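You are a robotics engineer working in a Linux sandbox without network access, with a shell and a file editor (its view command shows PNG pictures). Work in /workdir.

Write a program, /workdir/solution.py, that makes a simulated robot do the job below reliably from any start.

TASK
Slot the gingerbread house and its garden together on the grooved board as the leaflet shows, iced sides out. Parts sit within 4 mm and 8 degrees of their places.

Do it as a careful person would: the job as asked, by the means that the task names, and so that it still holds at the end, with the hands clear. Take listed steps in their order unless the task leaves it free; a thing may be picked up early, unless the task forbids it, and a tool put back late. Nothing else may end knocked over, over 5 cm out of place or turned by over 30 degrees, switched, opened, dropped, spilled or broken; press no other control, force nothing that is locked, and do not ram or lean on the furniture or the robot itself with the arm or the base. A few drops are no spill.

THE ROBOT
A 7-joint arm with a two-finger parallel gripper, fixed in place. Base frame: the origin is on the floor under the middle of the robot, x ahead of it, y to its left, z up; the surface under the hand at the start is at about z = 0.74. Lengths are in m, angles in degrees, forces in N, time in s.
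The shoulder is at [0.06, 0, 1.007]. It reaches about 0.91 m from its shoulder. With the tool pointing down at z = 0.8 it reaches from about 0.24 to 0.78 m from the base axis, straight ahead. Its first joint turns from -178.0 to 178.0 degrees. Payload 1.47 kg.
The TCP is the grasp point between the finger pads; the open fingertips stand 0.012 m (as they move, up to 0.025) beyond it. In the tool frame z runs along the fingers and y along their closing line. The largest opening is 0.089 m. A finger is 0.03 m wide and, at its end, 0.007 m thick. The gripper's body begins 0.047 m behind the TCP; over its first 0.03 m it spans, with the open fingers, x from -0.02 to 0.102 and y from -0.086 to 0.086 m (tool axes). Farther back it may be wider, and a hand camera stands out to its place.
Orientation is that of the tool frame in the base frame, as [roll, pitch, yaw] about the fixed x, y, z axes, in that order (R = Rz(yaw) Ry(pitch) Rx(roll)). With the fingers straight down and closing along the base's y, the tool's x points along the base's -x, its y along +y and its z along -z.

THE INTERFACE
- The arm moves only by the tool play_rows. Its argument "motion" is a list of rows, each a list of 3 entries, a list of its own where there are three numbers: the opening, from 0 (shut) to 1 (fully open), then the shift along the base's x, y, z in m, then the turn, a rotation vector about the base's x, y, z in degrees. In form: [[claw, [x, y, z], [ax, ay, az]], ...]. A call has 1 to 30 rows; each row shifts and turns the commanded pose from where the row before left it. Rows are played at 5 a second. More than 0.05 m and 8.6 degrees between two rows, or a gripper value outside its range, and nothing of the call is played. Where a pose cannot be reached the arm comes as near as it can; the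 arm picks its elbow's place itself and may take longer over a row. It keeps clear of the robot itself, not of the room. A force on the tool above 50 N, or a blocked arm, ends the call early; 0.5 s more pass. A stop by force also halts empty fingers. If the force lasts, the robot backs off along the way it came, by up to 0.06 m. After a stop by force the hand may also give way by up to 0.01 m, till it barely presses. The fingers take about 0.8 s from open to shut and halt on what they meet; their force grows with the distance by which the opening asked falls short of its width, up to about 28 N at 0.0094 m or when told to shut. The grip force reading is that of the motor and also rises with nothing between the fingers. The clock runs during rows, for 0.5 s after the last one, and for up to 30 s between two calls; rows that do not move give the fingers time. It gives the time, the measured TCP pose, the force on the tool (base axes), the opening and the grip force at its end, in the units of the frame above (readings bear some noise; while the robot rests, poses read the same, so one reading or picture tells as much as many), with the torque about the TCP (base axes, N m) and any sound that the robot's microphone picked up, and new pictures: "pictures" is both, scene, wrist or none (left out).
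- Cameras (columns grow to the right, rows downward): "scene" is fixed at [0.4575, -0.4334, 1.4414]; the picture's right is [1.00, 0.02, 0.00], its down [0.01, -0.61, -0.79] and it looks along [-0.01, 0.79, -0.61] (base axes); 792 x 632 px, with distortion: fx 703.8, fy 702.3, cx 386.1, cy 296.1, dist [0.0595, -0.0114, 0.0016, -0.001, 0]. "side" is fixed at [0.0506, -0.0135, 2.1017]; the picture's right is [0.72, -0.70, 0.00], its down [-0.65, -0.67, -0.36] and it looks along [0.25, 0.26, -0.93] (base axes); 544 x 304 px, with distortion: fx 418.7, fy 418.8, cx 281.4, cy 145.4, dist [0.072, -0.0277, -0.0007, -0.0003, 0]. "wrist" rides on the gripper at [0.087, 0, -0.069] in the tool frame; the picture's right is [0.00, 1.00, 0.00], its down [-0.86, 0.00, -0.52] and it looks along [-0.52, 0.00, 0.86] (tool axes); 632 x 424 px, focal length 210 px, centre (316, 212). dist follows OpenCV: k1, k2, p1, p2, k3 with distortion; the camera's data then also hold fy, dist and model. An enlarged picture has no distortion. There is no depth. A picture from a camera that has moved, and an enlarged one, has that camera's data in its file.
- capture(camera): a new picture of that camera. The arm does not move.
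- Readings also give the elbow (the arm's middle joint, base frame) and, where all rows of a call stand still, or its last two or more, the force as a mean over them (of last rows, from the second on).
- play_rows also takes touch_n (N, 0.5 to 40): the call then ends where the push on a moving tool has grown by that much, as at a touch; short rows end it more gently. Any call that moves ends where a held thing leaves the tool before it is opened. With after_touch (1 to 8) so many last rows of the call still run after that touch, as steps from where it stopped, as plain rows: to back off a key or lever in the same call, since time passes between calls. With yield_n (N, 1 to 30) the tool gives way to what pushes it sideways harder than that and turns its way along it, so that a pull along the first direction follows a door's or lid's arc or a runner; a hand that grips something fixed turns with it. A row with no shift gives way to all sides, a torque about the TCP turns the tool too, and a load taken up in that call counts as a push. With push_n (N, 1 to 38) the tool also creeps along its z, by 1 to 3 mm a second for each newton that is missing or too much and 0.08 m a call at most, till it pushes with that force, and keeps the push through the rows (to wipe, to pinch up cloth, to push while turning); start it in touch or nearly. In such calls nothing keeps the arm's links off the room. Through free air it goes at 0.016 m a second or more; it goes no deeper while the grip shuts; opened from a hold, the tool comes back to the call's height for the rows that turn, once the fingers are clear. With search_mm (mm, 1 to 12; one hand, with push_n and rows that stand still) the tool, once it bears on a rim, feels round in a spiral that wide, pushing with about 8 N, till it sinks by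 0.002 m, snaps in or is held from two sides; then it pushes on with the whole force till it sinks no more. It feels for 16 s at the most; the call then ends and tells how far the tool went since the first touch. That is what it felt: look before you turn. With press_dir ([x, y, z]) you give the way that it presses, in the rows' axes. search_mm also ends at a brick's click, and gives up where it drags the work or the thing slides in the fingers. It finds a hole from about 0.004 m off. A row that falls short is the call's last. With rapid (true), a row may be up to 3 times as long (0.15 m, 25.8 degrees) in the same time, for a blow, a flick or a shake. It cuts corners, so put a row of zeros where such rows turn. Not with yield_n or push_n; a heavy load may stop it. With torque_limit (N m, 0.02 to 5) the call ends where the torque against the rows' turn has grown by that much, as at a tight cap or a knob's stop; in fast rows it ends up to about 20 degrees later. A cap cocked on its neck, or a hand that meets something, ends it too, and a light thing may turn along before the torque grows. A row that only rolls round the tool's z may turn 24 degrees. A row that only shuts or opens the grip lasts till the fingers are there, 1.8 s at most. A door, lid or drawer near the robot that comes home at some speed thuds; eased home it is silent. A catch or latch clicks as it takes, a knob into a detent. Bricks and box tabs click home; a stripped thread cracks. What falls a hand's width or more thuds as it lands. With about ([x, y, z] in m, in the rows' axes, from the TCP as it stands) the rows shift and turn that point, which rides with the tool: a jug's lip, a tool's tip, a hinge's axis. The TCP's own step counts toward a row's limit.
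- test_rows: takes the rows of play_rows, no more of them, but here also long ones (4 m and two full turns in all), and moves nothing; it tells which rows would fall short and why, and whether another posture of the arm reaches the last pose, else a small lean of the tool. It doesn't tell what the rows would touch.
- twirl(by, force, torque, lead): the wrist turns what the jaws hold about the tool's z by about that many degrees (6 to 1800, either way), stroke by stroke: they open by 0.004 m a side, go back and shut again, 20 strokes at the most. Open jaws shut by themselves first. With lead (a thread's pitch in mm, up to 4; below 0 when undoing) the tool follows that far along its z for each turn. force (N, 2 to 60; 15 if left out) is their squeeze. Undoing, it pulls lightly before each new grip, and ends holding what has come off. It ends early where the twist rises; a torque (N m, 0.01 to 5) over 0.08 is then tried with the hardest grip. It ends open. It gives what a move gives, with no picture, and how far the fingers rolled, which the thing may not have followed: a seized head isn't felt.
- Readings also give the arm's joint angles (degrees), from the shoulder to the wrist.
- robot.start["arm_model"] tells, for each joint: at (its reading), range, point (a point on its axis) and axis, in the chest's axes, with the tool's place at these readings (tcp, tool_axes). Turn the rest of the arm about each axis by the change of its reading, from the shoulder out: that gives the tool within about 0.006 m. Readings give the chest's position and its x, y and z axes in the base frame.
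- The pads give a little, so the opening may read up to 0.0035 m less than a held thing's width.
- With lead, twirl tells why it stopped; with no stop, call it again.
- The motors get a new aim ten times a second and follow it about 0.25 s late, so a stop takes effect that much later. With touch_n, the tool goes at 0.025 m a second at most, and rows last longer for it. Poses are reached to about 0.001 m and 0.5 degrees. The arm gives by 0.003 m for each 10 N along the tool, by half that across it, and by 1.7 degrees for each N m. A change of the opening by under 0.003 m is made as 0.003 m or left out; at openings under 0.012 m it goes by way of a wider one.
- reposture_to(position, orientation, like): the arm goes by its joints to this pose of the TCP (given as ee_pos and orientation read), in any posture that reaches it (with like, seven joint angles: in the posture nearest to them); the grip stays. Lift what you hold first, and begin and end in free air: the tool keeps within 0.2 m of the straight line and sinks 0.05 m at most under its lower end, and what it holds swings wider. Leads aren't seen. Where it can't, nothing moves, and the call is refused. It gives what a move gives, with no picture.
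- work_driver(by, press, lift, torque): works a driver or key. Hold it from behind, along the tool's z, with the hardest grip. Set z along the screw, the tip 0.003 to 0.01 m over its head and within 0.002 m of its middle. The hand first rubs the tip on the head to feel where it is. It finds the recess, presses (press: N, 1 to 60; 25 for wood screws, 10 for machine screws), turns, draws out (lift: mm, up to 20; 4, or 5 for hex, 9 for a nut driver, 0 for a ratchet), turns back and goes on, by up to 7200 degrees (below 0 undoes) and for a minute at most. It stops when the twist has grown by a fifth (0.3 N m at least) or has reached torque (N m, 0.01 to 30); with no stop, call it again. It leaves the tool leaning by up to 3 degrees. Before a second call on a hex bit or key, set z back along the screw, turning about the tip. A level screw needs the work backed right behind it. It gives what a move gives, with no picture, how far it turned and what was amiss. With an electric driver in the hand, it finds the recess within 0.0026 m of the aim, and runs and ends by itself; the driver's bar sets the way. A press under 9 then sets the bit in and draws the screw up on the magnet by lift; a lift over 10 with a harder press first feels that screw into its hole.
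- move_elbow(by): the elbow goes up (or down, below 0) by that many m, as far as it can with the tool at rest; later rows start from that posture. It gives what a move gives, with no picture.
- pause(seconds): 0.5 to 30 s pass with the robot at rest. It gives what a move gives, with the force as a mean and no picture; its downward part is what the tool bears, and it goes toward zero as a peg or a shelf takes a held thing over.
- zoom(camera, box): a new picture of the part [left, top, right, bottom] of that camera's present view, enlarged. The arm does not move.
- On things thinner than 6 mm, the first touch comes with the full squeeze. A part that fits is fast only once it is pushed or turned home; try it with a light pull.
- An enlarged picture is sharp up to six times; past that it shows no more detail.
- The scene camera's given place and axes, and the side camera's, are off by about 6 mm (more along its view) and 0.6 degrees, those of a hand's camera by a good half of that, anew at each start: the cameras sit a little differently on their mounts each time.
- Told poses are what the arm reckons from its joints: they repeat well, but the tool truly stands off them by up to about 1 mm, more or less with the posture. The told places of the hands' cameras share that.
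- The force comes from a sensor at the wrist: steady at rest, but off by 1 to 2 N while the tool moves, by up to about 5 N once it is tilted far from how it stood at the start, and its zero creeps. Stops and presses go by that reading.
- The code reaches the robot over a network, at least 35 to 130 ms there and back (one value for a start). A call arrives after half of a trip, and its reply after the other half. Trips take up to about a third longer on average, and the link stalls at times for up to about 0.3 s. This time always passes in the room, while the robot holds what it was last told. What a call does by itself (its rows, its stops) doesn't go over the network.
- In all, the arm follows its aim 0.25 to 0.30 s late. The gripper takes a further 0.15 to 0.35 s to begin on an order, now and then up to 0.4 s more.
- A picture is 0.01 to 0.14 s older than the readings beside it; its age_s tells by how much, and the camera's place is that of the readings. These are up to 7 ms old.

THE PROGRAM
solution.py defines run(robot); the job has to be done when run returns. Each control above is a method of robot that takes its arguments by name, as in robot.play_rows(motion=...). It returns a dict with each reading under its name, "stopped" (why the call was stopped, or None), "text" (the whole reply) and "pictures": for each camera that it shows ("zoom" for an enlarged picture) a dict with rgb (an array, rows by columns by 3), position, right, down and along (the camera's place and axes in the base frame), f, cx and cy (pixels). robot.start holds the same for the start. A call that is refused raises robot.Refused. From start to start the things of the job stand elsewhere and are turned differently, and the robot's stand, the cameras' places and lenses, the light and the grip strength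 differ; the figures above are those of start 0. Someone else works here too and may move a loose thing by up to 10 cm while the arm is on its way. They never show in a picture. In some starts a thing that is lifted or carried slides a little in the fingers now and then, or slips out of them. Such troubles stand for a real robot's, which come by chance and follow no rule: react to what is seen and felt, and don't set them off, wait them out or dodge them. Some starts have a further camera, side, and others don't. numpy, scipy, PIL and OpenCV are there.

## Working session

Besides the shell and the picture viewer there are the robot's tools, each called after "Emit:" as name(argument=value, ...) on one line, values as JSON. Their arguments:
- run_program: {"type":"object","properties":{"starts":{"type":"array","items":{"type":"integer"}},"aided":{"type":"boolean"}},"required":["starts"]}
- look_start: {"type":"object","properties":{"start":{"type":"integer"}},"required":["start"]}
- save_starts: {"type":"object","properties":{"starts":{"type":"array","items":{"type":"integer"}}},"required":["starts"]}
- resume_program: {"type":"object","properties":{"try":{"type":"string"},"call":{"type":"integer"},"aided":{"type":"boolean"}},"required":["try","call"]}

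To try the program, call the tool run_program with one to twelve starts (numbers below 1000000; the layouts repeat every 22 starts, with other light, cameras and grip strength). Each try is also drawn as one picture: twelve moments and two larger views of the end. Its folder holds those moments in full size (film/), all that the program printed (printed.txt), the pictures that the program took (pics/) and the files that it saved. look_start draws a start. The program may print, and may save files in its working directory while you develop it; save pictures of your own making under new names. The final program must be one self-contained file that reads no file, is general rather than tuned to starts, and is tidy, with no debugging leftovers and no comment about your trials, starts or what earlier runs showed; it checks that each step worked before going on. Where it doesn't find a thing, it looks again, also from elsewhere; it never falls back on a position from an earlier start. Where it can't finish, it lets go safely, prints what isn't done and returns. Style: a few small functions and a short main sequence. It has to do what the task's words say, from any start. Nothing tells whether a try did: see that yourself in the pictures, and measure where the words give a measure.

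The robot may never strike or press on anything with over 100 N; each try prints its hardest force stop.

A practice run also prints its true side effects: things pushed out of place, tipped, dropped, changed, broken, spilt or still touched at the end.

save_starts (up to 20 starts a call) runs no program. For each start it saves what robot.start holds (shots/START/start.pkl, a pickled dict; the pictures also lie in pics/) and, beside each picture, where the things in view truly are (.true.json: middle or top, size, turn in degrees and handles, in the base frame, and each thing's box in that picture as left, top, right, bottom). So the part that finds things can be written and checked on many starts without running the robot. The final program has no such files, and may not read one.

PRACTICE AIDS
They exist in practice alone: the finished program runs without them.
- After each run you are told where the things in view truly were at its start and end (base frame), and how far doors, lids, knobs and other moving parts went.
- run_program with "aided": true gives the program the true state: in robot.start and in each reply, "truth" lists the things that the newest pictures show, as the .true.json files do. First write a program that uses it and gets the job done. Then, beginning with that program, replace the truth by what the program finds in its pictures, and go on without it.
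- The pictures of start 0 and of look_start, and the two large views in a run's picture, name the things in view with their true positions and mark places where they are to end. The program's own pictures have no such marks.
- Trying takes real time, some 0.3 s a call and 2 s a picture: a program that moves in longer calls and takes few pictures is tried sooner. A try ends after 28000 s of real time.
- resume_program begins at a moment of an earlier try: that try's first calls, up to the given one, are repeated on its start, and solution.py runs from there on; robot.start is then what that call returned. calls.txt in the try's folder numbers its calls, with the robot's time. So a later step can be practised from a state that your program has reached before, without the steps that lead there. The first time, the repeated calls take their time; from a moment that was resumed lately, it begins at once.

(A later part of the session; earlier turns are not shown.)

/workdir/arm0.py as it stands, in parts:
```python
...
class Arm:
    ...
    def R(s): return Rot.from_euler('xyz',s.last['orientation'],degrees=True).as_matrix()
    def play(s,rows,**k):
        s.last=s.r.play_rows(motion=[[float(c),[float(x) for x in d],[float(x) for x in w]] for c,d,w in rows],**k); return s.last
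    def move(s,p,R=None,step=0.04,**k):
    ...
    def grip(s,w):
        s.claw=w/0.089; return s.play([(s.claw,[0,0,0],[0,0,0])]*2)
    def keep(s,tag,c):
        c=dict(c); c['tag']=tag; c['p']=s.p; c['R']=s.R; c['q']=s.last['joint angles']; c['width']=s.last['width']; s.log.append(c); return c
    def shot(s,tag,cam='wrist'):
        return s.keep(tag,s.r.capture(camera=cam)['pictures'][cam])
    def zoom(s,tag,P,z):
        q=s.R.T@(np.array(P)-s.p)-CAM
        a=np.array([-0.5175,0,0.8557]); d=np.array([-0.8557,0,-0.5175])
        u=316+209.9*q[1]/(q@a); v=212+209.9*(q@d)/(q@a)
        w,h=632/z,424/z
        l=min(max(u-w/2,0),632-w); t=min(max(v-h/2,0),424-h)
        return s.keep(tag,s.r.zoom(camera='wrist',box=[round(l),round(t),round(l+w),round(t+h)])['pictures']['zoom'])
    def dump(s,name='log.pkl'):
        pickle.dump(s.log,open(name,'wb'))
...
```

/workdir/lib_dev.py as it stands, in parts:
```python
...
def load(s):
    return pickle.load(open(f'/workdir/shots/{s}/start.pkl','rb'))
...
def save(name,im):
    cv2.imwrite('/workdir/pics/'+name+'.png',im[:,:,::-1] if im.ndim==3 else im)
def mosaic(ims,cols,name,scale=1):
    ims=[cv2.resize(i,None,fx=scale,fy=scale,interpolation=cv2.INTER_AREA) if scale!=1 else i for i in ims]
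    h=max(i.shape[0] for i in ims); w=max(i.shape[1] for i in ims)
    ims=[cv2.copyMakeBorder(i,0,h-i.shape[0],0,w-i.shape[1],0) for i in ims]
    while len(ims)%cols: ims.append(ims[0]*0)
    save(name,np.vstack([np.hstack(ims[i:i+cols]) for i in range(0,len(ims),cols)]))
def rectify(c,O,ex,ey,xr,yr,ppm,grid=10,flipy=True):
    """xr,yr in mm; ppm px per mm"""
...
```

View /workdir/pics/a.png

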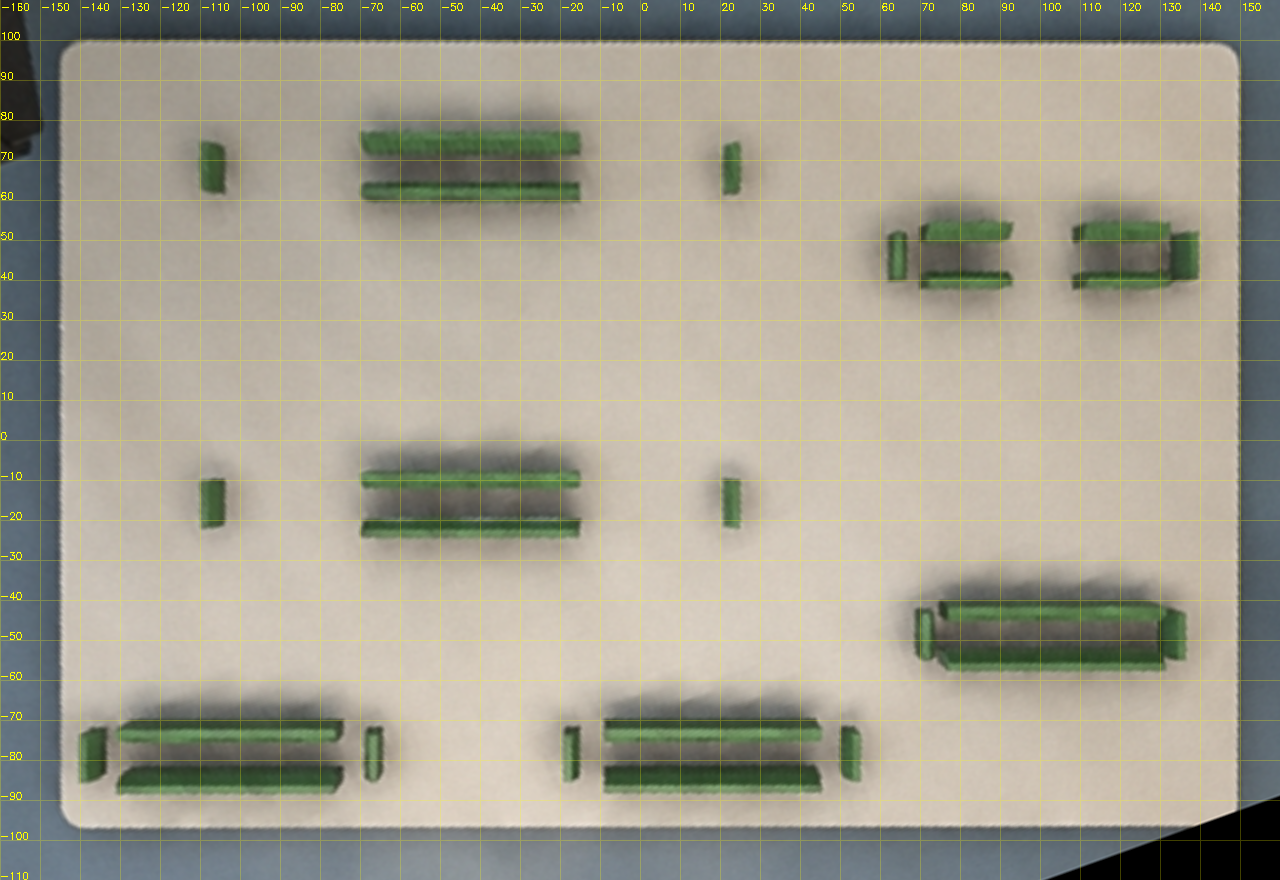

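View /workdir/pics/b.png

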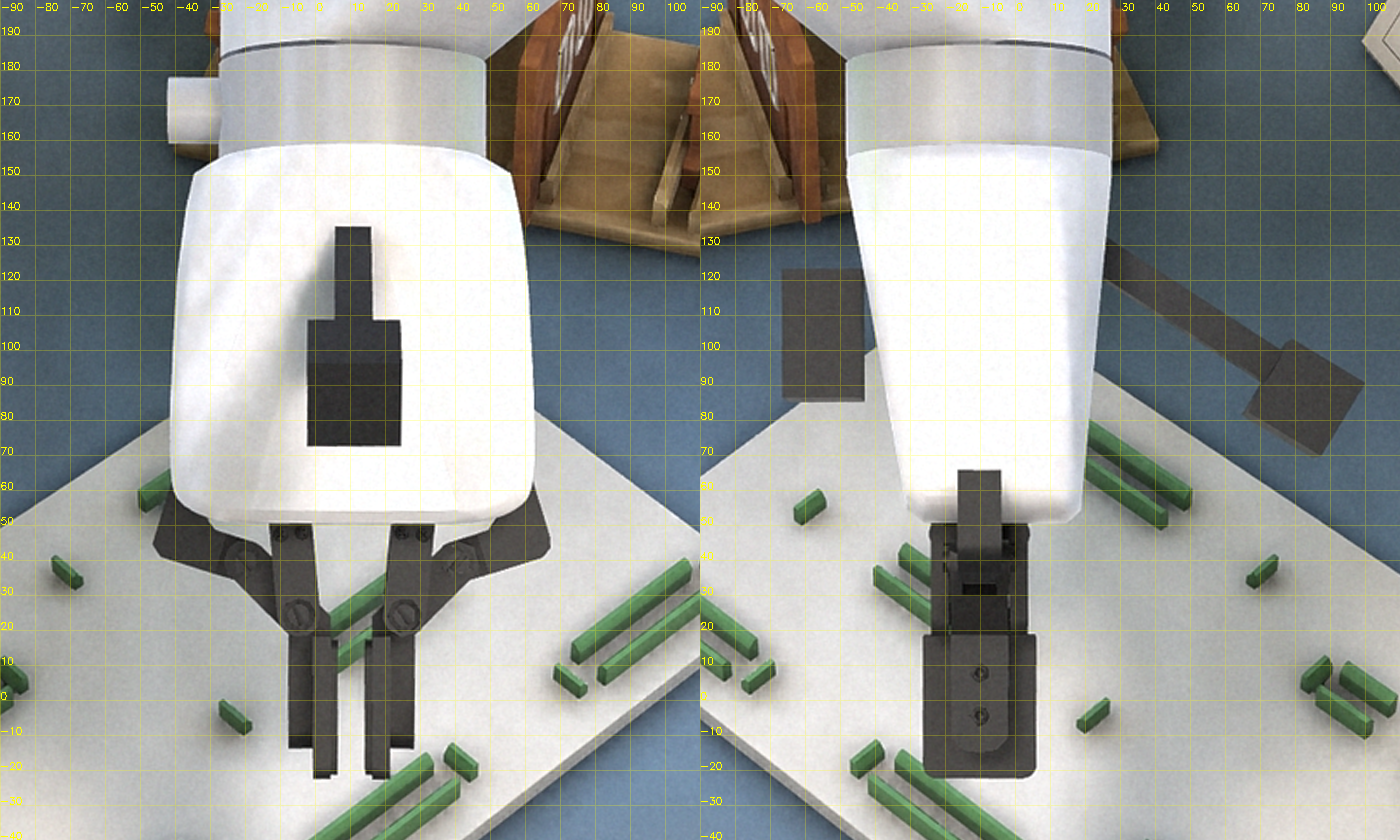

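```bash
cd /workdir; cat > fitdev.py <<'EOF'
import numpy as np, cv2, pickle
from scipy.optimize import least_squares
from scipy.spatial.transform import Rotation as Rot
from lib_dev import *
def T(p=(0,0,0),r=(0,0,0)):
    M=np.eye(4); M[:3,:3]=Rot.from_rotvec(r,degrees=True).as_matrix(); M[:3,3]=p; return M
def ap(M,P): return P@M[:3,:3].T+M[:3,3]
def prism(o,lo,hi,axis=1):
    o=np.array(o,float)
    return np.stack([np.insert(o,axis,lo,1),np.insert(o,axis,hi,1)])*1e-3
def campose(c):
    M=np.eye(4); R=np.stack([c['right'],c['down'],c['along']],1); u,_,v=np.linalg.svd(R); M[:3,:3]=u@v; M[:3,3]=c['position']; return M
a_=np.radians(31.15)
MOUNT=np.eye(4); MOUNT[:3,:3]=np.array([[0,-np.cos(a_),-np.sin(a_)],[1,0,0],[0,-np.sin(a_),np.cos(a_)]]); MOUNT[:3,3]=[0.0868,0,-0.0695]
def px(c,Q): return Q[...,:2]/Q[...,2:]*c['f']+[c['cx'],c['cy']]
def contour(c,solids,step=5):
    """solids in camera frame; returns (index rows: solid,va,vb,t), normals"""
    H,W=c['rgb'].shape[:2]; mask=np.zeros((H,W),np.uint8); rows=[]
    for k,S in enumerate(solids):
        if S[...,2].min()<0.01: continue
        n=S.shape[1]; U=px(c,S)
        if np.abs(U).max()>2e4: continue
        i=np.arange(n); j=(i+1)%n
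        quads=np.stack([U[0,j],U[0,i],U[1,i],U[1,j]],1)
        polys=[U[0],U[1,::-1],*quads]
        f=np.array([cv2.contourArea(p.astype(np.float32),True)>0 for p in polys])
        for p in polys: cv2.fillPoly(mask,[np.round(p*16).astype(np.int32)],1,shift=4)
        E=np.concatenate([np.stack([i,j],1)[f[2:]!=f[0]],np.stack([i+n,j+n],1)[f[2:]!=f[1]],np.stack([j,j+n],1)[f[2:]!=f[2:][j]]])
        V=U.reshape(-1,2)
        for a,b in E:
            d=V[b]-V[a]; l=np.linalg.norm(d); m=int((l-3)//step)+1
            if l<5: continue
            for t in 0.5+(np.arange(m)-(m-1)/2)*step/l:
                rows.append((k,a,b,t,*(V[a]+t*d),d[1]/l,-d[0]/l))
    rows=np.array(rows).reshape(-1,8)
    u=rows[:,4:6]; nn=rows[:,6:8]
    ok=(u>6).all(1)&(u<[W-6,H-6]).all(1); rows=rows[ok]; u=u[ok]; nn=nn[ok]
    at=lambda q: mask[np.round(q[:,1]).astype(int),np.round(q[:,0]).astype(int)].astype(int)
    s=at(u-2*nn)-at(u+2*nn); s2=at(u-2*nn)-at(u+4*nn)
    rows[:,6:8]*=s[:,None]
    return rows[(s!=0)]
def score(rgb,kind):
    f=cv2.GaussianBlur(rgb.astype(np.float32),(0,0),0.7)+8
    r,g,b=np.log(f[...,0]),np.log(f[...,1]),np.log(f[...,2])
    if kind=='green': return np.clip((g-(r+b)/2-0.1)/0.25,0,1)
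    if kind=='white': return np.clip((r-b+0.35)/0.35,0,1)
    if kind=='brown': return np.clip((r-g-0.3)/0.2,0,1)
    if kind=='wood': return np.clip((r-b-0.0)/0.4,0,1)
def search(c,kind,u,n,reach):
    if len(u)==0: return np.zeros(0),np.zeros(0,bool)
    s=np.arange(-reach-5,reach+5.01,0.5)
    Q=(u[:,None]+s[None,:,None]*n[:,None]).astype(np.float32)
    pr=cv2.remap(score(c['rgb'],kind),Q[...,0],Q[...,1],cv2.INTER_LINEAR,borderMode=cv2.BORDER_REPLICATE)
    k=np.r_[np.ones(6),0,-np.ones(6)].astype(np.float32)/6
    g=cv2.filter2D(pr,-1,k[None],borderType=cv2.BORDER_REPLICATE)
    g[:,:10]=0; g[:,-10:]=0
    i=np.argmax(g*(1-0.3*(s/reach)**2),1); r=np.arange(len(u)); ok=g[r,i]>0.4
    col=cv2.remap(c['rgb'].astype(np.float32),Q[...,0],Q[...,1],cv2.INTER_CUBIC,borderMode=cv2.BORDER_REPLICATE)
    i=np.clip(i,8,len(s)-9)
    win=col[r[:,None],i[:,None]+np.arange(-6,7)]
    d=win[:,:2].mean(1)-win[:,-2:].mean(1)
    gr=np.clip(np.einsum('nkc,nc->nk',win[:,:-1]-win[:,1:],d),0,None)**2
    off=(gr*(np.arange(12)-5.5)).sum(1)/(gr.sum(1)+1e-9)*0.5
    return s[i]+off,ok
def fit(views,model,cam,x0,sig,reaches=(15,6,3,3),verbose=True,groups=None):
    """model(x)->{kind:[solids world]}, cam(x,k)->4x4"""
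    x=np.array(x0,float); x0=x.copy(); sig=np.array(sig,float)
    for reach in reaches:
        M=model(x); obs=[]
        for k,c in enumerate(views):
            Ci=np.linalg.inv(cam(x,k))
            for kind,sol in M.items():
                rows=contour(c,[ap(Ci,S) for S in sol])
                d,ok=search(c,kind.split('_')[0],rows[:,4:6],rows[:,6:8],reach)
                rows=rows[ok]; d=d[ok]
                offs=np.r_[0,np.cumsum([S.shape[1]*2 for S in sol])]
                o=offs[rows[:,0].astype(int)]
                obs.append((k,kind,(o+rows[:,1]).astype(int),(o+rows[:,2]).astype(int),rows[:,3:4],rows[:,4:6]+d[:,None]*rows[:,6:8],rows[:,6:8]))
        def res(x,split=False):
            M={k:np.concatenate([S.reshape(-1,3) for S in v]) for k,v in model(x).items()}; out=[]
            Ci=[np.linalg.inv(cam(x,k)) for k in range(len(views))]
            for k,kind,a,b,t,u,n in obs:
                V=M[kind]; P=V[a]*(1-t)+V[b]*t
                out.append(((px(views[k],ap(Ci[k],P))-u)*n).sum(1))
            if split: return out
            return np.concatenate(out+[(x-x0)/sig*0.3])
        x=least_squares(res,x,loss='cauchy',f_scale=max(0.5,reach/6),x_scale=sig,max_nfev=12,diff_step=None).x
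    rs=res(x,True)
    if verbose: print(' '.join('%d%s:%d/%.2f/%.2f'%(o[0],o[1][0],len(r),np.median(r) if len(r) else 0,np.median(np.abs(r)) if len(r) else 0) for o,r in zip(obs,rs)))
    return x,obs,rs
def overlay(c,C,M,scale=1):
    im=cv2.resize(c['rgb'],None,fx=scale,fy=scale,interpolation=cv2.INTER_CUBIC); Ci=np.linalg.inv(C)
    for kind,sol in M.items():
        rows=contour(c,[ap(Ci,S) for S in sol],step=3)
        for u in rows[:,4:6]:
            q=np.round((u+0.5)*scale-0.5).astype(int); im[q[1],q[0]]=(255,255,0)
    return im
def rrect(w,h,r,cx=0,cy=0):
    o=[]
    for k,(sx,sy) in enumerate(((1,1),(-1,1),(-1,-1),(1,-1))):
        for a in np.radians(k*90+np.array([0,30,60,90])): o.append((cx+sx*(w/2-r)+r*np.cos(a),cy+sy*(h/2-r)+r*np.sin(a)))
    return o
EOF
cat > fit_board.py <<'EOF'
from fitdev import *
L=pickle.load(open('runs/004_start3/log.pkl','rb'))[1:]
def tool(c):
    M=campose(c)@np.linalg.inv(MOUNT); M[:3,3]=c['p']; return M
names='bx by bz yaw hx hy hz ra rb rc f cx cy ox oy oz'.split()
x0=[480,-44,748,-60,0,0,0,0,0,0,1,-0.5,-0.5,0,0,0]; sig=[5,5,5,2,3,3,3,.5,.5,.5,1e-5,1e-3,1e-3,1e-4,1e-4,1e-4]
G=dict(gx=-45.5,g1=67,g2=-17,gl=27.5,gs=63,tx=100,ty=45,t0=8,t1=30,ts=34,dx=102,dy=-50,dl=27.5,ds=31,f1=-105,f2=15,fy=-81,fl=27.5,fs=33,half=4,th=4,h=11,cw=2,ch=3,sl=6,sh=8,scw=2,sch=3,sth=4,W=300,H=200,bt=8)
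def board(g):
    sol=[]
    def rail(s,a,th,h,cw,ch): return np.array([(s*a,0),(s*(a+th),0),(s*(a+th),h),(s*(a+cw),h),(s*a,h-ch)])
    for x,y,spans,st in ((g['gx'],g['g1'],[(-g['gl'],g['gl'])],g['gs']),(g['gx'],g['g2'],[(-g['gl'],g['gl'])],g['gs']),(g['tx'],g['ty'],[(-g['t1'],-g['t0']),(g['t0'],g['t1'])],g['ts']),(g['dx'],g['dy'],[(-g['dl'],g['dl'])],g['ds']),(g['f1'],g['fy'],[(-g['fl'],g['fl'])],g['fs']),(g['f2'],g['fy'],[(-g['fl'],g['fl'])],g['fs'])):
        for s in (1,-1):
            for a,b in spans: sol.append(prism(rail(s,g['half'],g['th'],g['h'],g['cw'],g['ch'])+[y,0],x+a,x+b,0))
            sol.append(prism(rail(s,st,g['sth'],g['sh'],g['scw'],g['sch'])+[x,0],y-g['sl'],y+g['sl'],1))
    return {'green':sol,'white':[prism(rrect(g['W'],g['H'],7),-g['bt'],0,2)]}
def model(x):
    g=dict(zip(G,x[16:])); B=T(x[:3]*1e-3,(0,0,x[3]))
    return {k:[ap(B,S) for S in v] for k,v in board(g).items()}
for c in L: c['cx']-=0.5; c['cy']-=0.5
import sys
mode=sys.argv[1]
def cam(x,k):
    C=(tool(L[k])@MOUNT if mode=='tool' else campose(L[k]))@T(x[4:7]*1e-3,x[7:10]); return C
s1=[1e-4]*len(G)
x,_,_=fit(L[:7],model,cam,x0+list(G.values()),sig+s1,reaches=(20,10,5))
print(np.round(x[:10],2))
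s2=[1e-4 if k in('W','H') else 2 for k in G]
x,_,_=fit(L,model,cam,x,sig+s2,reaches=(15,8,4,3,3))
print(np.round(x[:10],2)); print({k:round(float(v),2) for k,v in zip(G,x[16:])})
mosaic([overlay(L[k],cam(x,k),model(x)) for k in (0,3,7,10,13,14)],3,'a')
pickle.dump(x,open('cal3_%s.pkl'%mode,'wb'))
EOF
time python3 fit_board.py told; python3 fit_board.py tool
```

```text
0g:456/0.57/0.89 0w:176/-0.20/0.20 1g:512/0.76/0.82 1w:174/-0.20/0.21 2g:476/0.59/0.68 2w:122/-0.53/0.53 3g:421/0.67/0.84 3w:137/-0.11/0.24 4g:536/0.71/0.83 4w:193/-0.25/0.37 5g:439/0.90/1.03 5w:212/-0.03/0.25 6g:443/0.83/0.99 6w:163/-0.12/0.25
[ 4.823e+02 -4.499e+01  7.499e+02 -6.039e+01  2.080e+00  2.650e+00
 -6.500e-01  4.900e-01 -3.700e-01  2.100e-01]
0g:443/0.22/0.36 0w:174/0.14/0.16 1g:503/0.27/0.38 1w:171/0.20/0.21 2g:458/0.31/0.45 2w:120/0.12/0.13 3g:414/0.26/0.38 3w:137/0.12/0.16 4g:531/0.08/0.26 4w:191/0.26/0.26 5g:435/0.18/0.25 5w:213/0.20/0.23 6g:424/0.41/0.47 6w:162/0.02/0.14 7g:313/-0.06/0.48 7w:111/1.76/1.76 8g:352/-0.11/0.28 8w:0/0.00/0.00 9g:298/-0.08/0.25 9w:0/0.00/0.00 10g:232/-0.14/0.46 10w:84/0.55/0.55 11g:321/-0.12/0.22 11w:83/-0.31/0.31 12g:401/-0.19/0.33 12w:1/1.29/1.29 13g:315/0.07/0.23 13w:0/0.00/0.00 14g:433/0.04/0.13 14w:47/-0.05/0.09
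[ 4.8205e+02 -4.5170e+01  7.5044e+02 -6.0120e+01  1.7300e+00  1.5700e+00
 -5.9000e-01  2.6000e-01 -2.5000e-01  8.0000e-02]
{'gx': -44.98, 'g1': 67.19, 'g2': -16.82, 'gl': 26.74, 'gs': 63.16, 'tx': 97.73, 'ty': 44.96, 't0': 9.23, 't1': 29.74, 'ts': 34.27, 'dx': 100.03, 'dy': -49.99, 'dl': 26.98, 'ds': 29.34, 'f1': -104.79, 'f2': 15.0, 'fy': -79.87, 'fl': 26.93, 'fs': 33.25, 'half': 4.05, 'th': 3.92, 'h': 8.75, 'cw': 1.76, 'ch': 2.54, 'sl': 5.97, 'sh': 7.03, 'scw': 2.19, 'sch': 2.59, 'sth': 3.61, 'W': 300.0, 'H': 200.0, 'bt': 7.42}
0g:456/0.58/0.89 0w:175/-0.16/0.16 1g:514/0.81/0.89 1w:176/-0.24/0.36 2g:472/0.54/0.76 2w:122/-0.26/0.26 3g:421/0.67/0.84 3w:137/0.03/0.20 4g:542/0.60/0.72 4w:190/-0.73/0.73 5g:442/1.04/1.16 5w:218/-0.31/0.31 6g:442/0.98/1.04 6w:160/-0.04/0.34
[ 4.8100e+02 -4.4030e+01  7.4977e+02 -6.0390e+01  2.5300e+00  2.4600e+00
 -6.0000e-01  4.2000e-01 -4.4000e-01  1.9000e-01]
0g:445/0.15/0.37 0w:175/0.28/0.28 1g:501/0.44/0.54 1w:175/0.28/0.28 2g:462/0.23/0.37 2w:127/0.36/0.36 3g:411/0.21/0.41 3w:138/0.00/0.09 4g:531/0.26/0.53 4w:187/-0.31/0.48 5g:440/0.12/0.33 5w:214/0.02/0.14 6g:435/0.54/0.63 6w:160/0.26/0.27 7g:315/-0.19/0.31 7w:112/0.11/0.14 8g:339/0.09/1.85 8w:1/-0.93/0.93 9g:301/-0.03/0.30 9w:0/0.00/0.00 10g:237/-0.00/0.51 10w:84/0.13/0.13 11g:322/-0.11/0.27 11w:83/0.09/0.09 12g:402/-0.15/0.35 12w:1/1.73/1.73 13g:313/-0.03/0.23 13w:0/0.00/0.00 14g:430/0.04/0.19 14w:43/-0.05/0.17
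[ 4.8066e+02 -4.4260e+01  7.5021e+02 -6.0160e+01  1.9600e+00  1.0600e+00
 -5.6000e-01  1.4000e-01 -2.8000e-01  3.0000e-02]
{'gx': -45.11, 'g1': 67.13, 'g2': -16.82, 'gl': 26.9, 'gs': 63.17, 'tx': 98.0, 'ty': 45.36, 't0': 9.13, 't1': 30.0, 'ts': 34.23, 'dx': 99.99, 'dy': -49.33, 'dl': 27.16, 'ds': 29.28, 'f1': -105.11, 'f2': 14.57, 'fy': -79.8, 'fl': 26.92, 'fs': 33.09, 'half': 4.06, 'th': 3.91, 'h': 8.7, 'cw': 1.76, 'ch': 2.53, 'sl': 5.97, 'sh': 6.65, 'scw': 2.07, 'sch': 2.82, 'sth': 3.82, 'W': 300.0, 'H': 200.0, 'bt': 7.34}
real	0m8.355s
user	0m13.513s
sys	0m0.322s
```

```bash
cd /workdir; cat > rect_parts.py <<'EOF'
from fitdev import *
L=pickle.load(open('runs/005_start3/log.pkl','rb'))
x=pickle.load(open('cal3_told.pkl','rb'))
HE=T(x[4:7]*1e-3,x[7:10])
for c in L:
    if c['tag']=='hand': continue
    c['cx']-=0.5; c['cy']-=0.5
    d=c['position']-c['p']-c['R']@MOUNT[:3,3]
    c['d']=d
    C=campose(c)@HE; C[:3,3]-=[0.0014,-0.0009,0]
    c['C']=C; c['position']=C[:3,3]; c['right'],c['down'],c['along']=C[:3,:3].T
def frame(C,yaw,n_,pitch,i):
    n=np.array([-np.sin(np.radians(yaw)),np.cos(np.radians(yaw)),0]); e=np.array([n[1],-n[0],0])
    return np.array([*C,0.748])+n*pitch*(i-(n_-1)/2),e,n
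A=((0.4505,0.248),-91,5,0.05625); B=((0.4748,-0.3585),-71,6,0.053)
if __name__=='__main__':
    print(np.round([c['d']*1e3 for c in L if 'd' in c],1).tolist())
    ims=[]
    for k,rk,i,side,w,h,ppm in ((7,A,0,-1,40,45,8),(8,A,1,-1,40,70,8),(18,B,1,-1,40,75,8),(19,B,2,-1,40,105,8)):
        O,e,n=frame(*rk,i)
        ims.append(rectify(L[k],O+side*0.0035*n,e,[0,0,1],(-w,w),(-3,h),ppm,5))
    mosaic([np.vstack([ims[0],ims[1]]),ims[2],ims[3]],3,'a')
    ims=[]
    for k,rk,i,side,w,h,ppm in ((14,A,4,1,85,140,5.5),(22,B,5,-1,85,140,5.5),(9,A,2,-1,85,90,5.5),(10,A,3,-1,85,90,5.5)):
        O,e,n=frame(*rk,i)
        ims.append(rectify(L[k],O+side*0.0035*n,e,[0,0,1],(-w,w),(-3,h),ppm,10))
    save('b',np.vstack([np.hstack(ims[:2]),np.hstack(ims[2:])]))
EOF
python3 rect_parts.py
```

```text
[[1.3, -1.4, 0.2], [1.4, -1.4, 0.2], [1.4, -1.4, 0.2], [1.6, -1.1, 0.1], [1.1, -1.1, 0.3], [1.2, -1.1, 0.2], [1.4, -0.8, -0.8], [1.1, -1.2, 0.5], [1.3, -1.2, 0.1], [2.1, -1.4, 0.2], [0.7, -1.4, -0.3], [0.7, -1.4, -0.1], [1.3, -1.0, 0.1], [1.4, -0.9, -0.0], [1.3, -0.8, -0.0], [0.7, -1.0, -0.7], [1.4, -0.9, -0.1], [1.1, -0.8, 0.1], [2.0, 0.5, -0.3], [1.5, -0.9, 0.4], [0.3, -0.7, 0.2], [1.4, -1.0, 0.2]]
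```

View /workdir/pics/a.png

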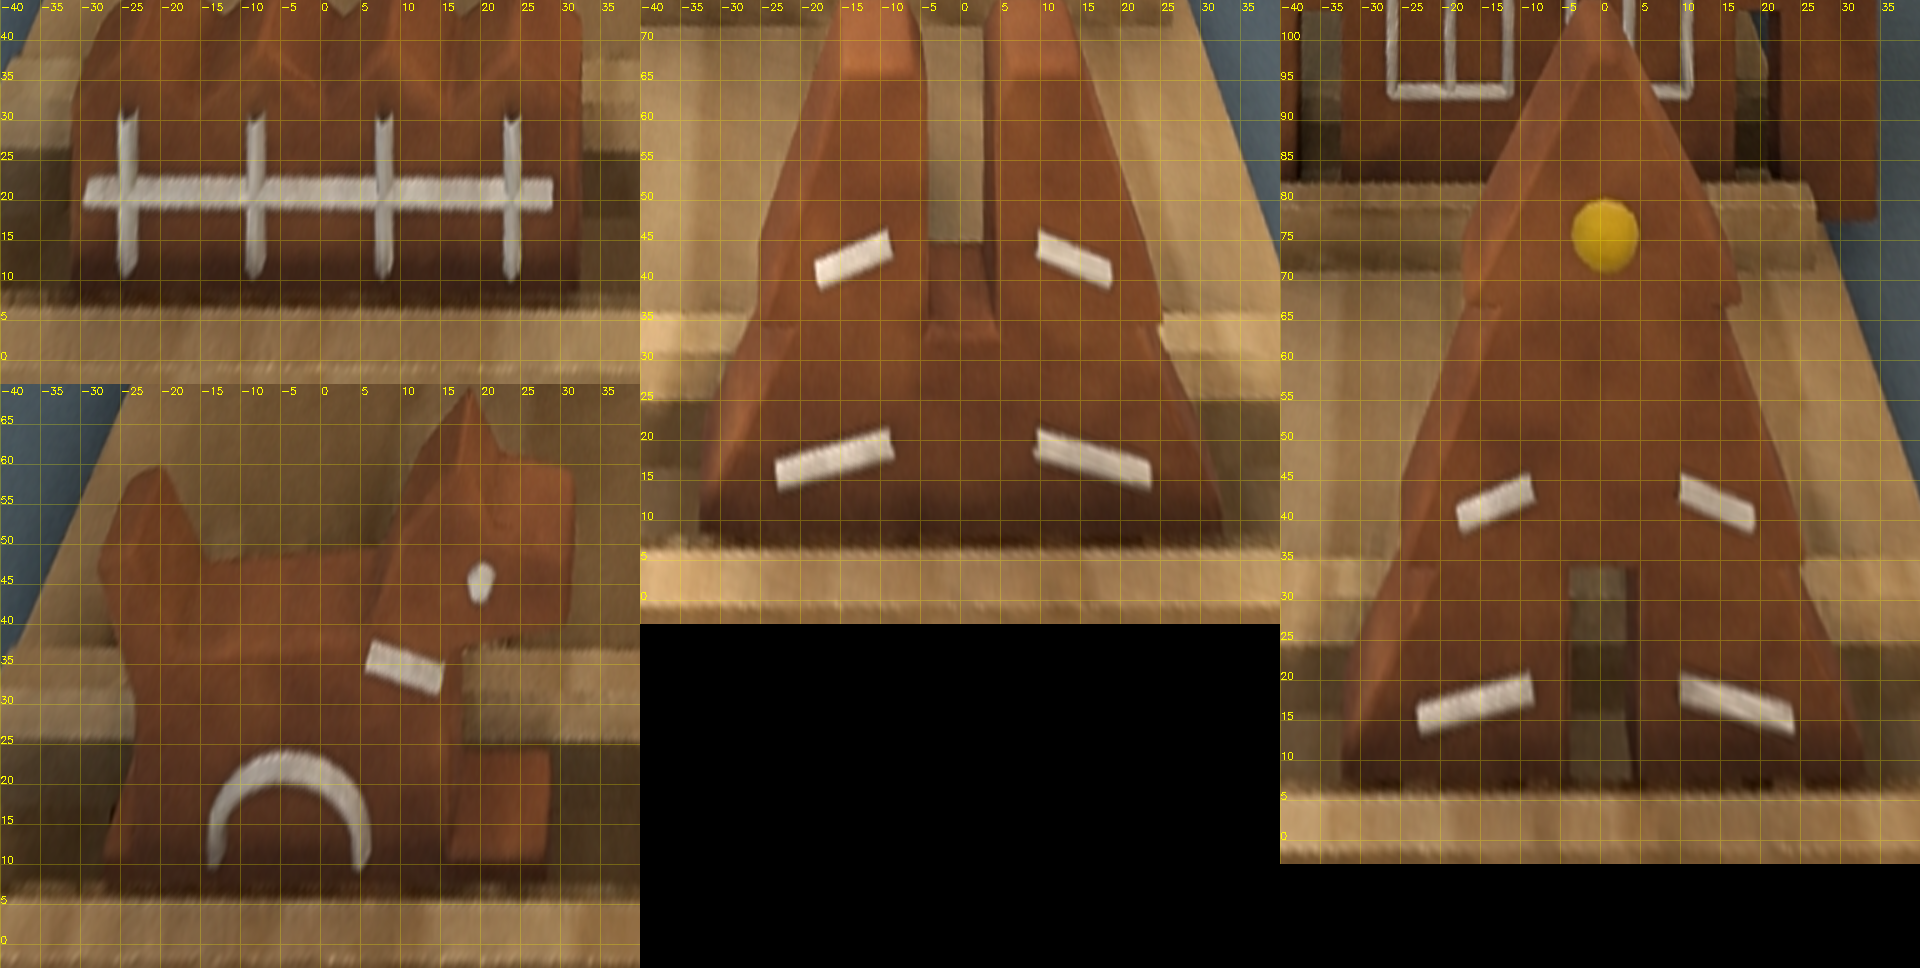

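View /workdir/pics/b.png

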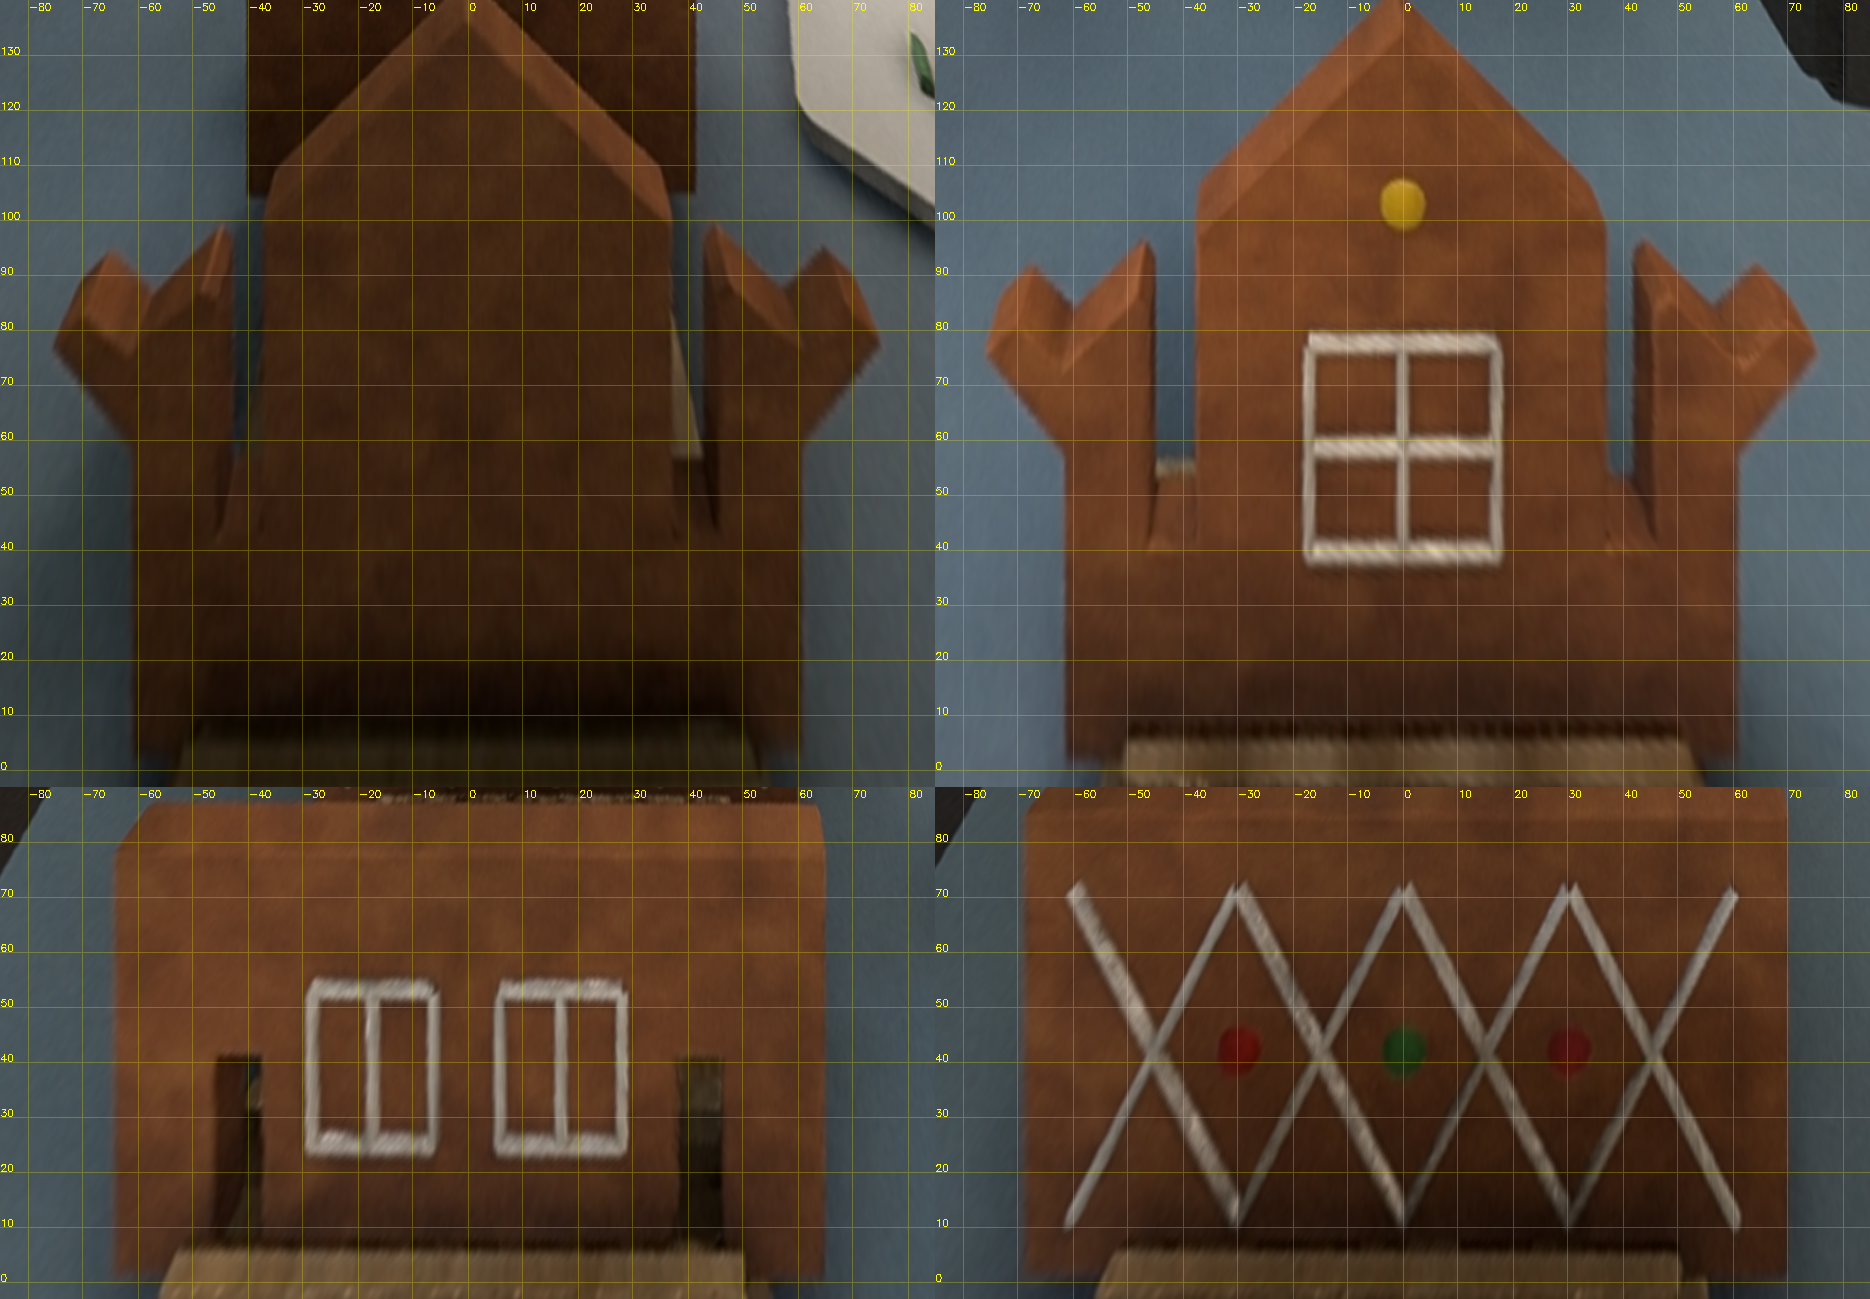

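```bash
cd /workdir; cat > fit_parts.py <<'EOF'
from rect_parts import *
def sym(h): return h+[(-x,z) for x,z in h[::-1] if x]
def outlines(g):
    s=g['slot']
    return dict(
    gable=sym([(g['gb'],0),(g['gb'],g['gk']),(g['gex'],g['gez']),(62+g['lip'],73+g['lip']),(62,73),(42+s+2,135-42-s-2),(42+s,135-42-s-5),(42+s,g['gs']),(42-s,g['gs']),(42-s,135-42+s-2),(42-s-2,135-42+s+2),(0,135)]),
    wall=sym([(42-s,0),(42-s,g['ws']),(42+s,g['ws']),(42+s,0),(g['ww'],0),(g['ww'],g['wh'])]),
    roof=sym([(g['rw'],0),(g['rw'],g['rh'])]),
    fence=sym([(32,0),(32,g['fv']),(24,38),(16,g['fv']),(8,38),(0,g['fv'])]),
    short=sym([(33,0),(33,g['tk']),(g['t1'],34),(g['t2'],34),(g['t3'],66),(s+2,66),(s,63),(s,33)]),
    tall=sym([(0,34),(s,34),(s,0),(33,0),(33,g['tk']),(g['t1'],34),(g['t2'],34),(g['t3'],66),(g['t4'],66),(0,98)]),
    dog=[(-28,0),(28,0),(28,10),(16,10),(16,36),(31,39),(32,49),(23,50),(19,60),(13,51),(7,37),(-15,35),(-22,49),(-28,46),(-23,28),(-27,10)])
G=dict(slot=4.4,gb=62,gk=57,gex=77,gez=75,lip=8.5,gs=40,ws=40,ww=65,wh=78,rw=70,rh=85,fv=30,tk=9,t1=22,t2=25,t3=14,t4=17,th=3.5,pa=56.25,pb=53,rhalf=4.5,rth=4,rhh=12,rl=50,rcw=2,rch=3)
NA=['fence','dog','wall','roof','gable']; NB=['fence','short','tall','wall','roof','gable']
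def model(x):
    g=dict(zip(G,x[8:])); O=outlines(g); br=[]; wd=[]
    for p,names,pitch,ln in ((x[:4],NA,g['pa'],275),(x[4:8],NB,g['pb'],315)):
        B=T(p[:3]*1e-3,(0,0,p[3]))
        wd.append(ap(B,prism(rrect(110,ln,3),-8,0,2)))
        for i,n in enumerate(names):
            y=pitch*(i-(len(names)-1)/2)
            br.append(ap(B,prism(O[n],y-g['th'],y+g['th'],1)))
    return {'brown':br,'wood':wd}
V=[c for c in L if c['tag'][:4] in('part','rack','gabl')]
x0=[450.5,248,748,-91,474.8,-358.5,748,-71]+list(G.values()); sig=[2,2,2,1]*2+[1.5]*len(G)
cam=lambda x,k: V[k]['C']
x,_,_=fit(V,model,cam,x0,sig,reaches=(10,5,3))
print(np.round(x[:8],2)); g={k:round(float(v),2) for k,v in zip(G,x[8:])}; print(g)
M=model(x)
for p,names,pitch in ((x[:4],NA,g['pa']),(x[4:8],NB,g['pb'])):
    B=T(p[:3]*1e-3,(0,0,p[3]))
    for i in range(len(names)):
        y=pitch*(i-(len(names)-1)/2)
        for s in (1,-1):
            a,th,h,cw,ch=4.5,4,12,2,3
            M.setdefault('rail',[]).append(ap(B,prism(np.array([(s*a,0),(s*(a+th),0),(s*(a+th),h),(s*(a+cw),h),(s*a,h-ch)])+[y,0],-50,50,0)))
mosaic([overlay(V[k],cam(x,k),M) for k in (0,1,3,5,10,14)],3,'a')
EOF
time python3 fit_parts.py
```

```text
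0b:151/-0.27/1.28 0w:208/0.55/0.90 1b:258/0.16/0.97 1w:129/0.66/0.83 2b:256/-0.06/0.42 2w:74/0.03/0.20 3b:421/0.09/0.39 3w:48/0.43/0.51 4b:359/0.02/0.46 4w:43/0.25/0.31 5b:300/-0.06/0.41 5w:140/0.28/0.29 6b:560/-0.17/0.43 6w:136/0.03/0.41 7b:266/-0.04/0.96 7w:67/1.03/1.29 8b:125/-0.00/0.50 8w:209/0.78/0.79 9b:259/-0.03/0.44 9w:158/0.68/0.68 10b:271/0.43/0.66 10w:104/0.50/0.50 11b:301/0.07/0.38 11w:74/0.39/0.40 12b:410/0.24/0.33 12w:39/0.65/0.69 13b:331/-0.18/0.48 13w:42/0.49/0.52 14b:264/0.18/0.75 14w:166/0.33/0.36 15b:538/-0.14/0.39 15w:133/0.18/0.22 16b:244/0.17/0.47 16w:72/0.73/0.88
[ 450.44  247.68  747.24  -91.11  474.72 -358.77  747.26  -70.91]
{'slot': 4.38, 'gb': 61.59, 'gk': 57.5, 'gex': 76.27, 'gez': 76.23, 'lip': 8.53, 'gs': 40.26, 'ws': 41.89, 'ww': 64.59, 'wh': 78.46, 'rw': 69.53, 'rh': 85.47, 'fv': 30.99, 'tk': 10.83, 't1': 21.53, 't2': 25.76, 't3': 14.9, 't4': 18.23, 'th': 3.31, 'pa': 56.27, 'pb': 53.01, 'rhalf': 4.5, 'rth': 4.0, 'rhh': 12.0, 'rl': 50.0, 'rcw': 2.0, 'rch': 3.0}
real	0m3.699s
user	0m5.343s
sys	0m0.124s
```

View /workdir/pics/a.png

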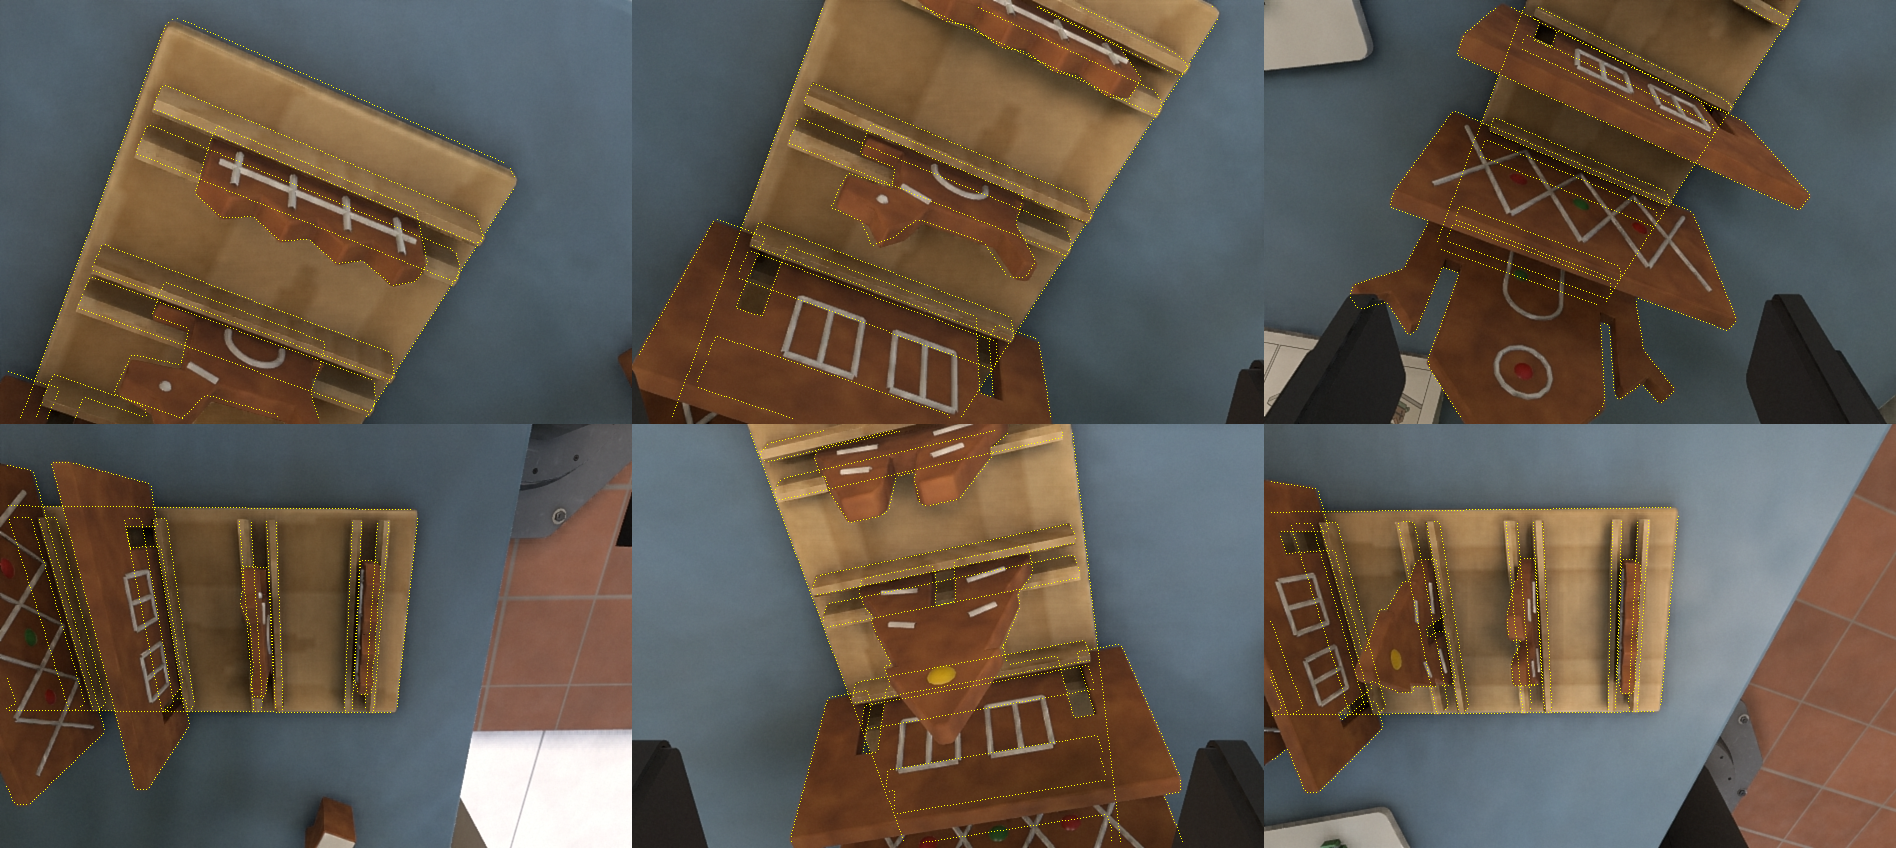

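```bash
cd /workdir; cat > main.py <<'EOF'
def T(p=(0,0,0),r=(0,0,0)):
    M=np.eye(4); M[:3,:3]=Rot.from_rotvec(r,degrees=True).as_matrix(); M[:3,3]=p; return M
def run(robot):
    a=Arm(robot)
    sc=robot.start['pictures']['scene']
    def szoom(tag,P,z):
        q=np.array(P)-sc['position']; u=sc['cx']+sc['f']*(q@sc['right'])/(q@sc['along']); v=sc['cy']+sc['f']*(q@sc['down'])/(q@sc['along'])
        w,h=792/z,632/z
        l=min(max(u-w/2,0),792-w); t=min(max(v-h/2,0),632-h)
        a.keep(tag,robot.zoom(camera='scene',box=[round(l),round(t),round(l+w),round(t+h)])['pictures']['zoom'])
    def pr(tag,M=None):
        l=a.last; e=''
        if M is not None: e='err %s %s'%(np.round((a.p-M[:3,3])*1e3,1),np.round(Rot.from_matrix(a.R@M[:3,:3].T).as_rotvec(degrees=True),2))
        print(tag,l['time_s'],e,l['wrist_force'],l['moment'],l['width'],l['grasp_force'],l['stopped'])
    def go(M,**k): a.move(M[:3,3],M[:3,:3],**k)
    def still(n=2): a.play([(a.claw,[0,0,0],[0,0,0])]*n)
    def exact(M):
        go(M); pr('go',M)
        for i in range(2):
            still(); pr(' still',M)
            go(M); pr(' fix',M)
    def up(M,d): return T((0,0,d))@M
    RA=T((0.45044,0.24768,0.748),(0,0,-91.1)); B=T((0.48065,-0.04427,0.750),(0,0,-60.12))
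    P=RA@T((0,2*0.05625,0)); G=T((0,0,0.135),(180,0,0)); D=B@T((-0.045,-0.017,0))
    a.grip(0.03)
    go(up(P@G,0.12)); exact(up(P@G,0.04)); a.zoom('hover',(P@G)[:3,3],2)
    go(P@G,touch_n=4); pr('down',P@G); still(); pr(' still',P@G); go(P@G); pr('fix',P@G)
    a.grip(0); pr('grip',P@G); print(a.last['text']); still(); pr(' still',P@G)
    a.shot('held0')
    go(up(P@G,0.02),step=0.005); pr('lift',up(P@G,0.02)); go(up(P@G,0.13)); still(3); pr('lift')
    a.shot('held1')
    # face to the scene camera
    S=T((0.45,-0.1,0.9),(0,0,-18))@T(r=(-25,0,0))
    go(S@G); szoom('show',(S@T((0,0,0.07)))[:3,3],4.5)
    go(up(D@G,0.1)); exact(up(D@G,0.014)); a.shot('pre'); szoom('pre',D[:3,3],4)
    go(up(D@G,-0.003),touch_n=3); pr('seat',D@G); print(a.last['text']); still(3); pr(' still',D@G)
    a.grip(0.016); pr('open',D@G); still(3); pr(' still',D@G)
    go(up(D@G,0.05)); a.zoom('after',(D@G)[:3,3]-[0,0,0.06],1.5); szoom('after',D[:3,3]+[0,0,0.05],4)
    a.dump()
EOF
cat arm0.py main.py > solution.py
```

```text
(no output)
```

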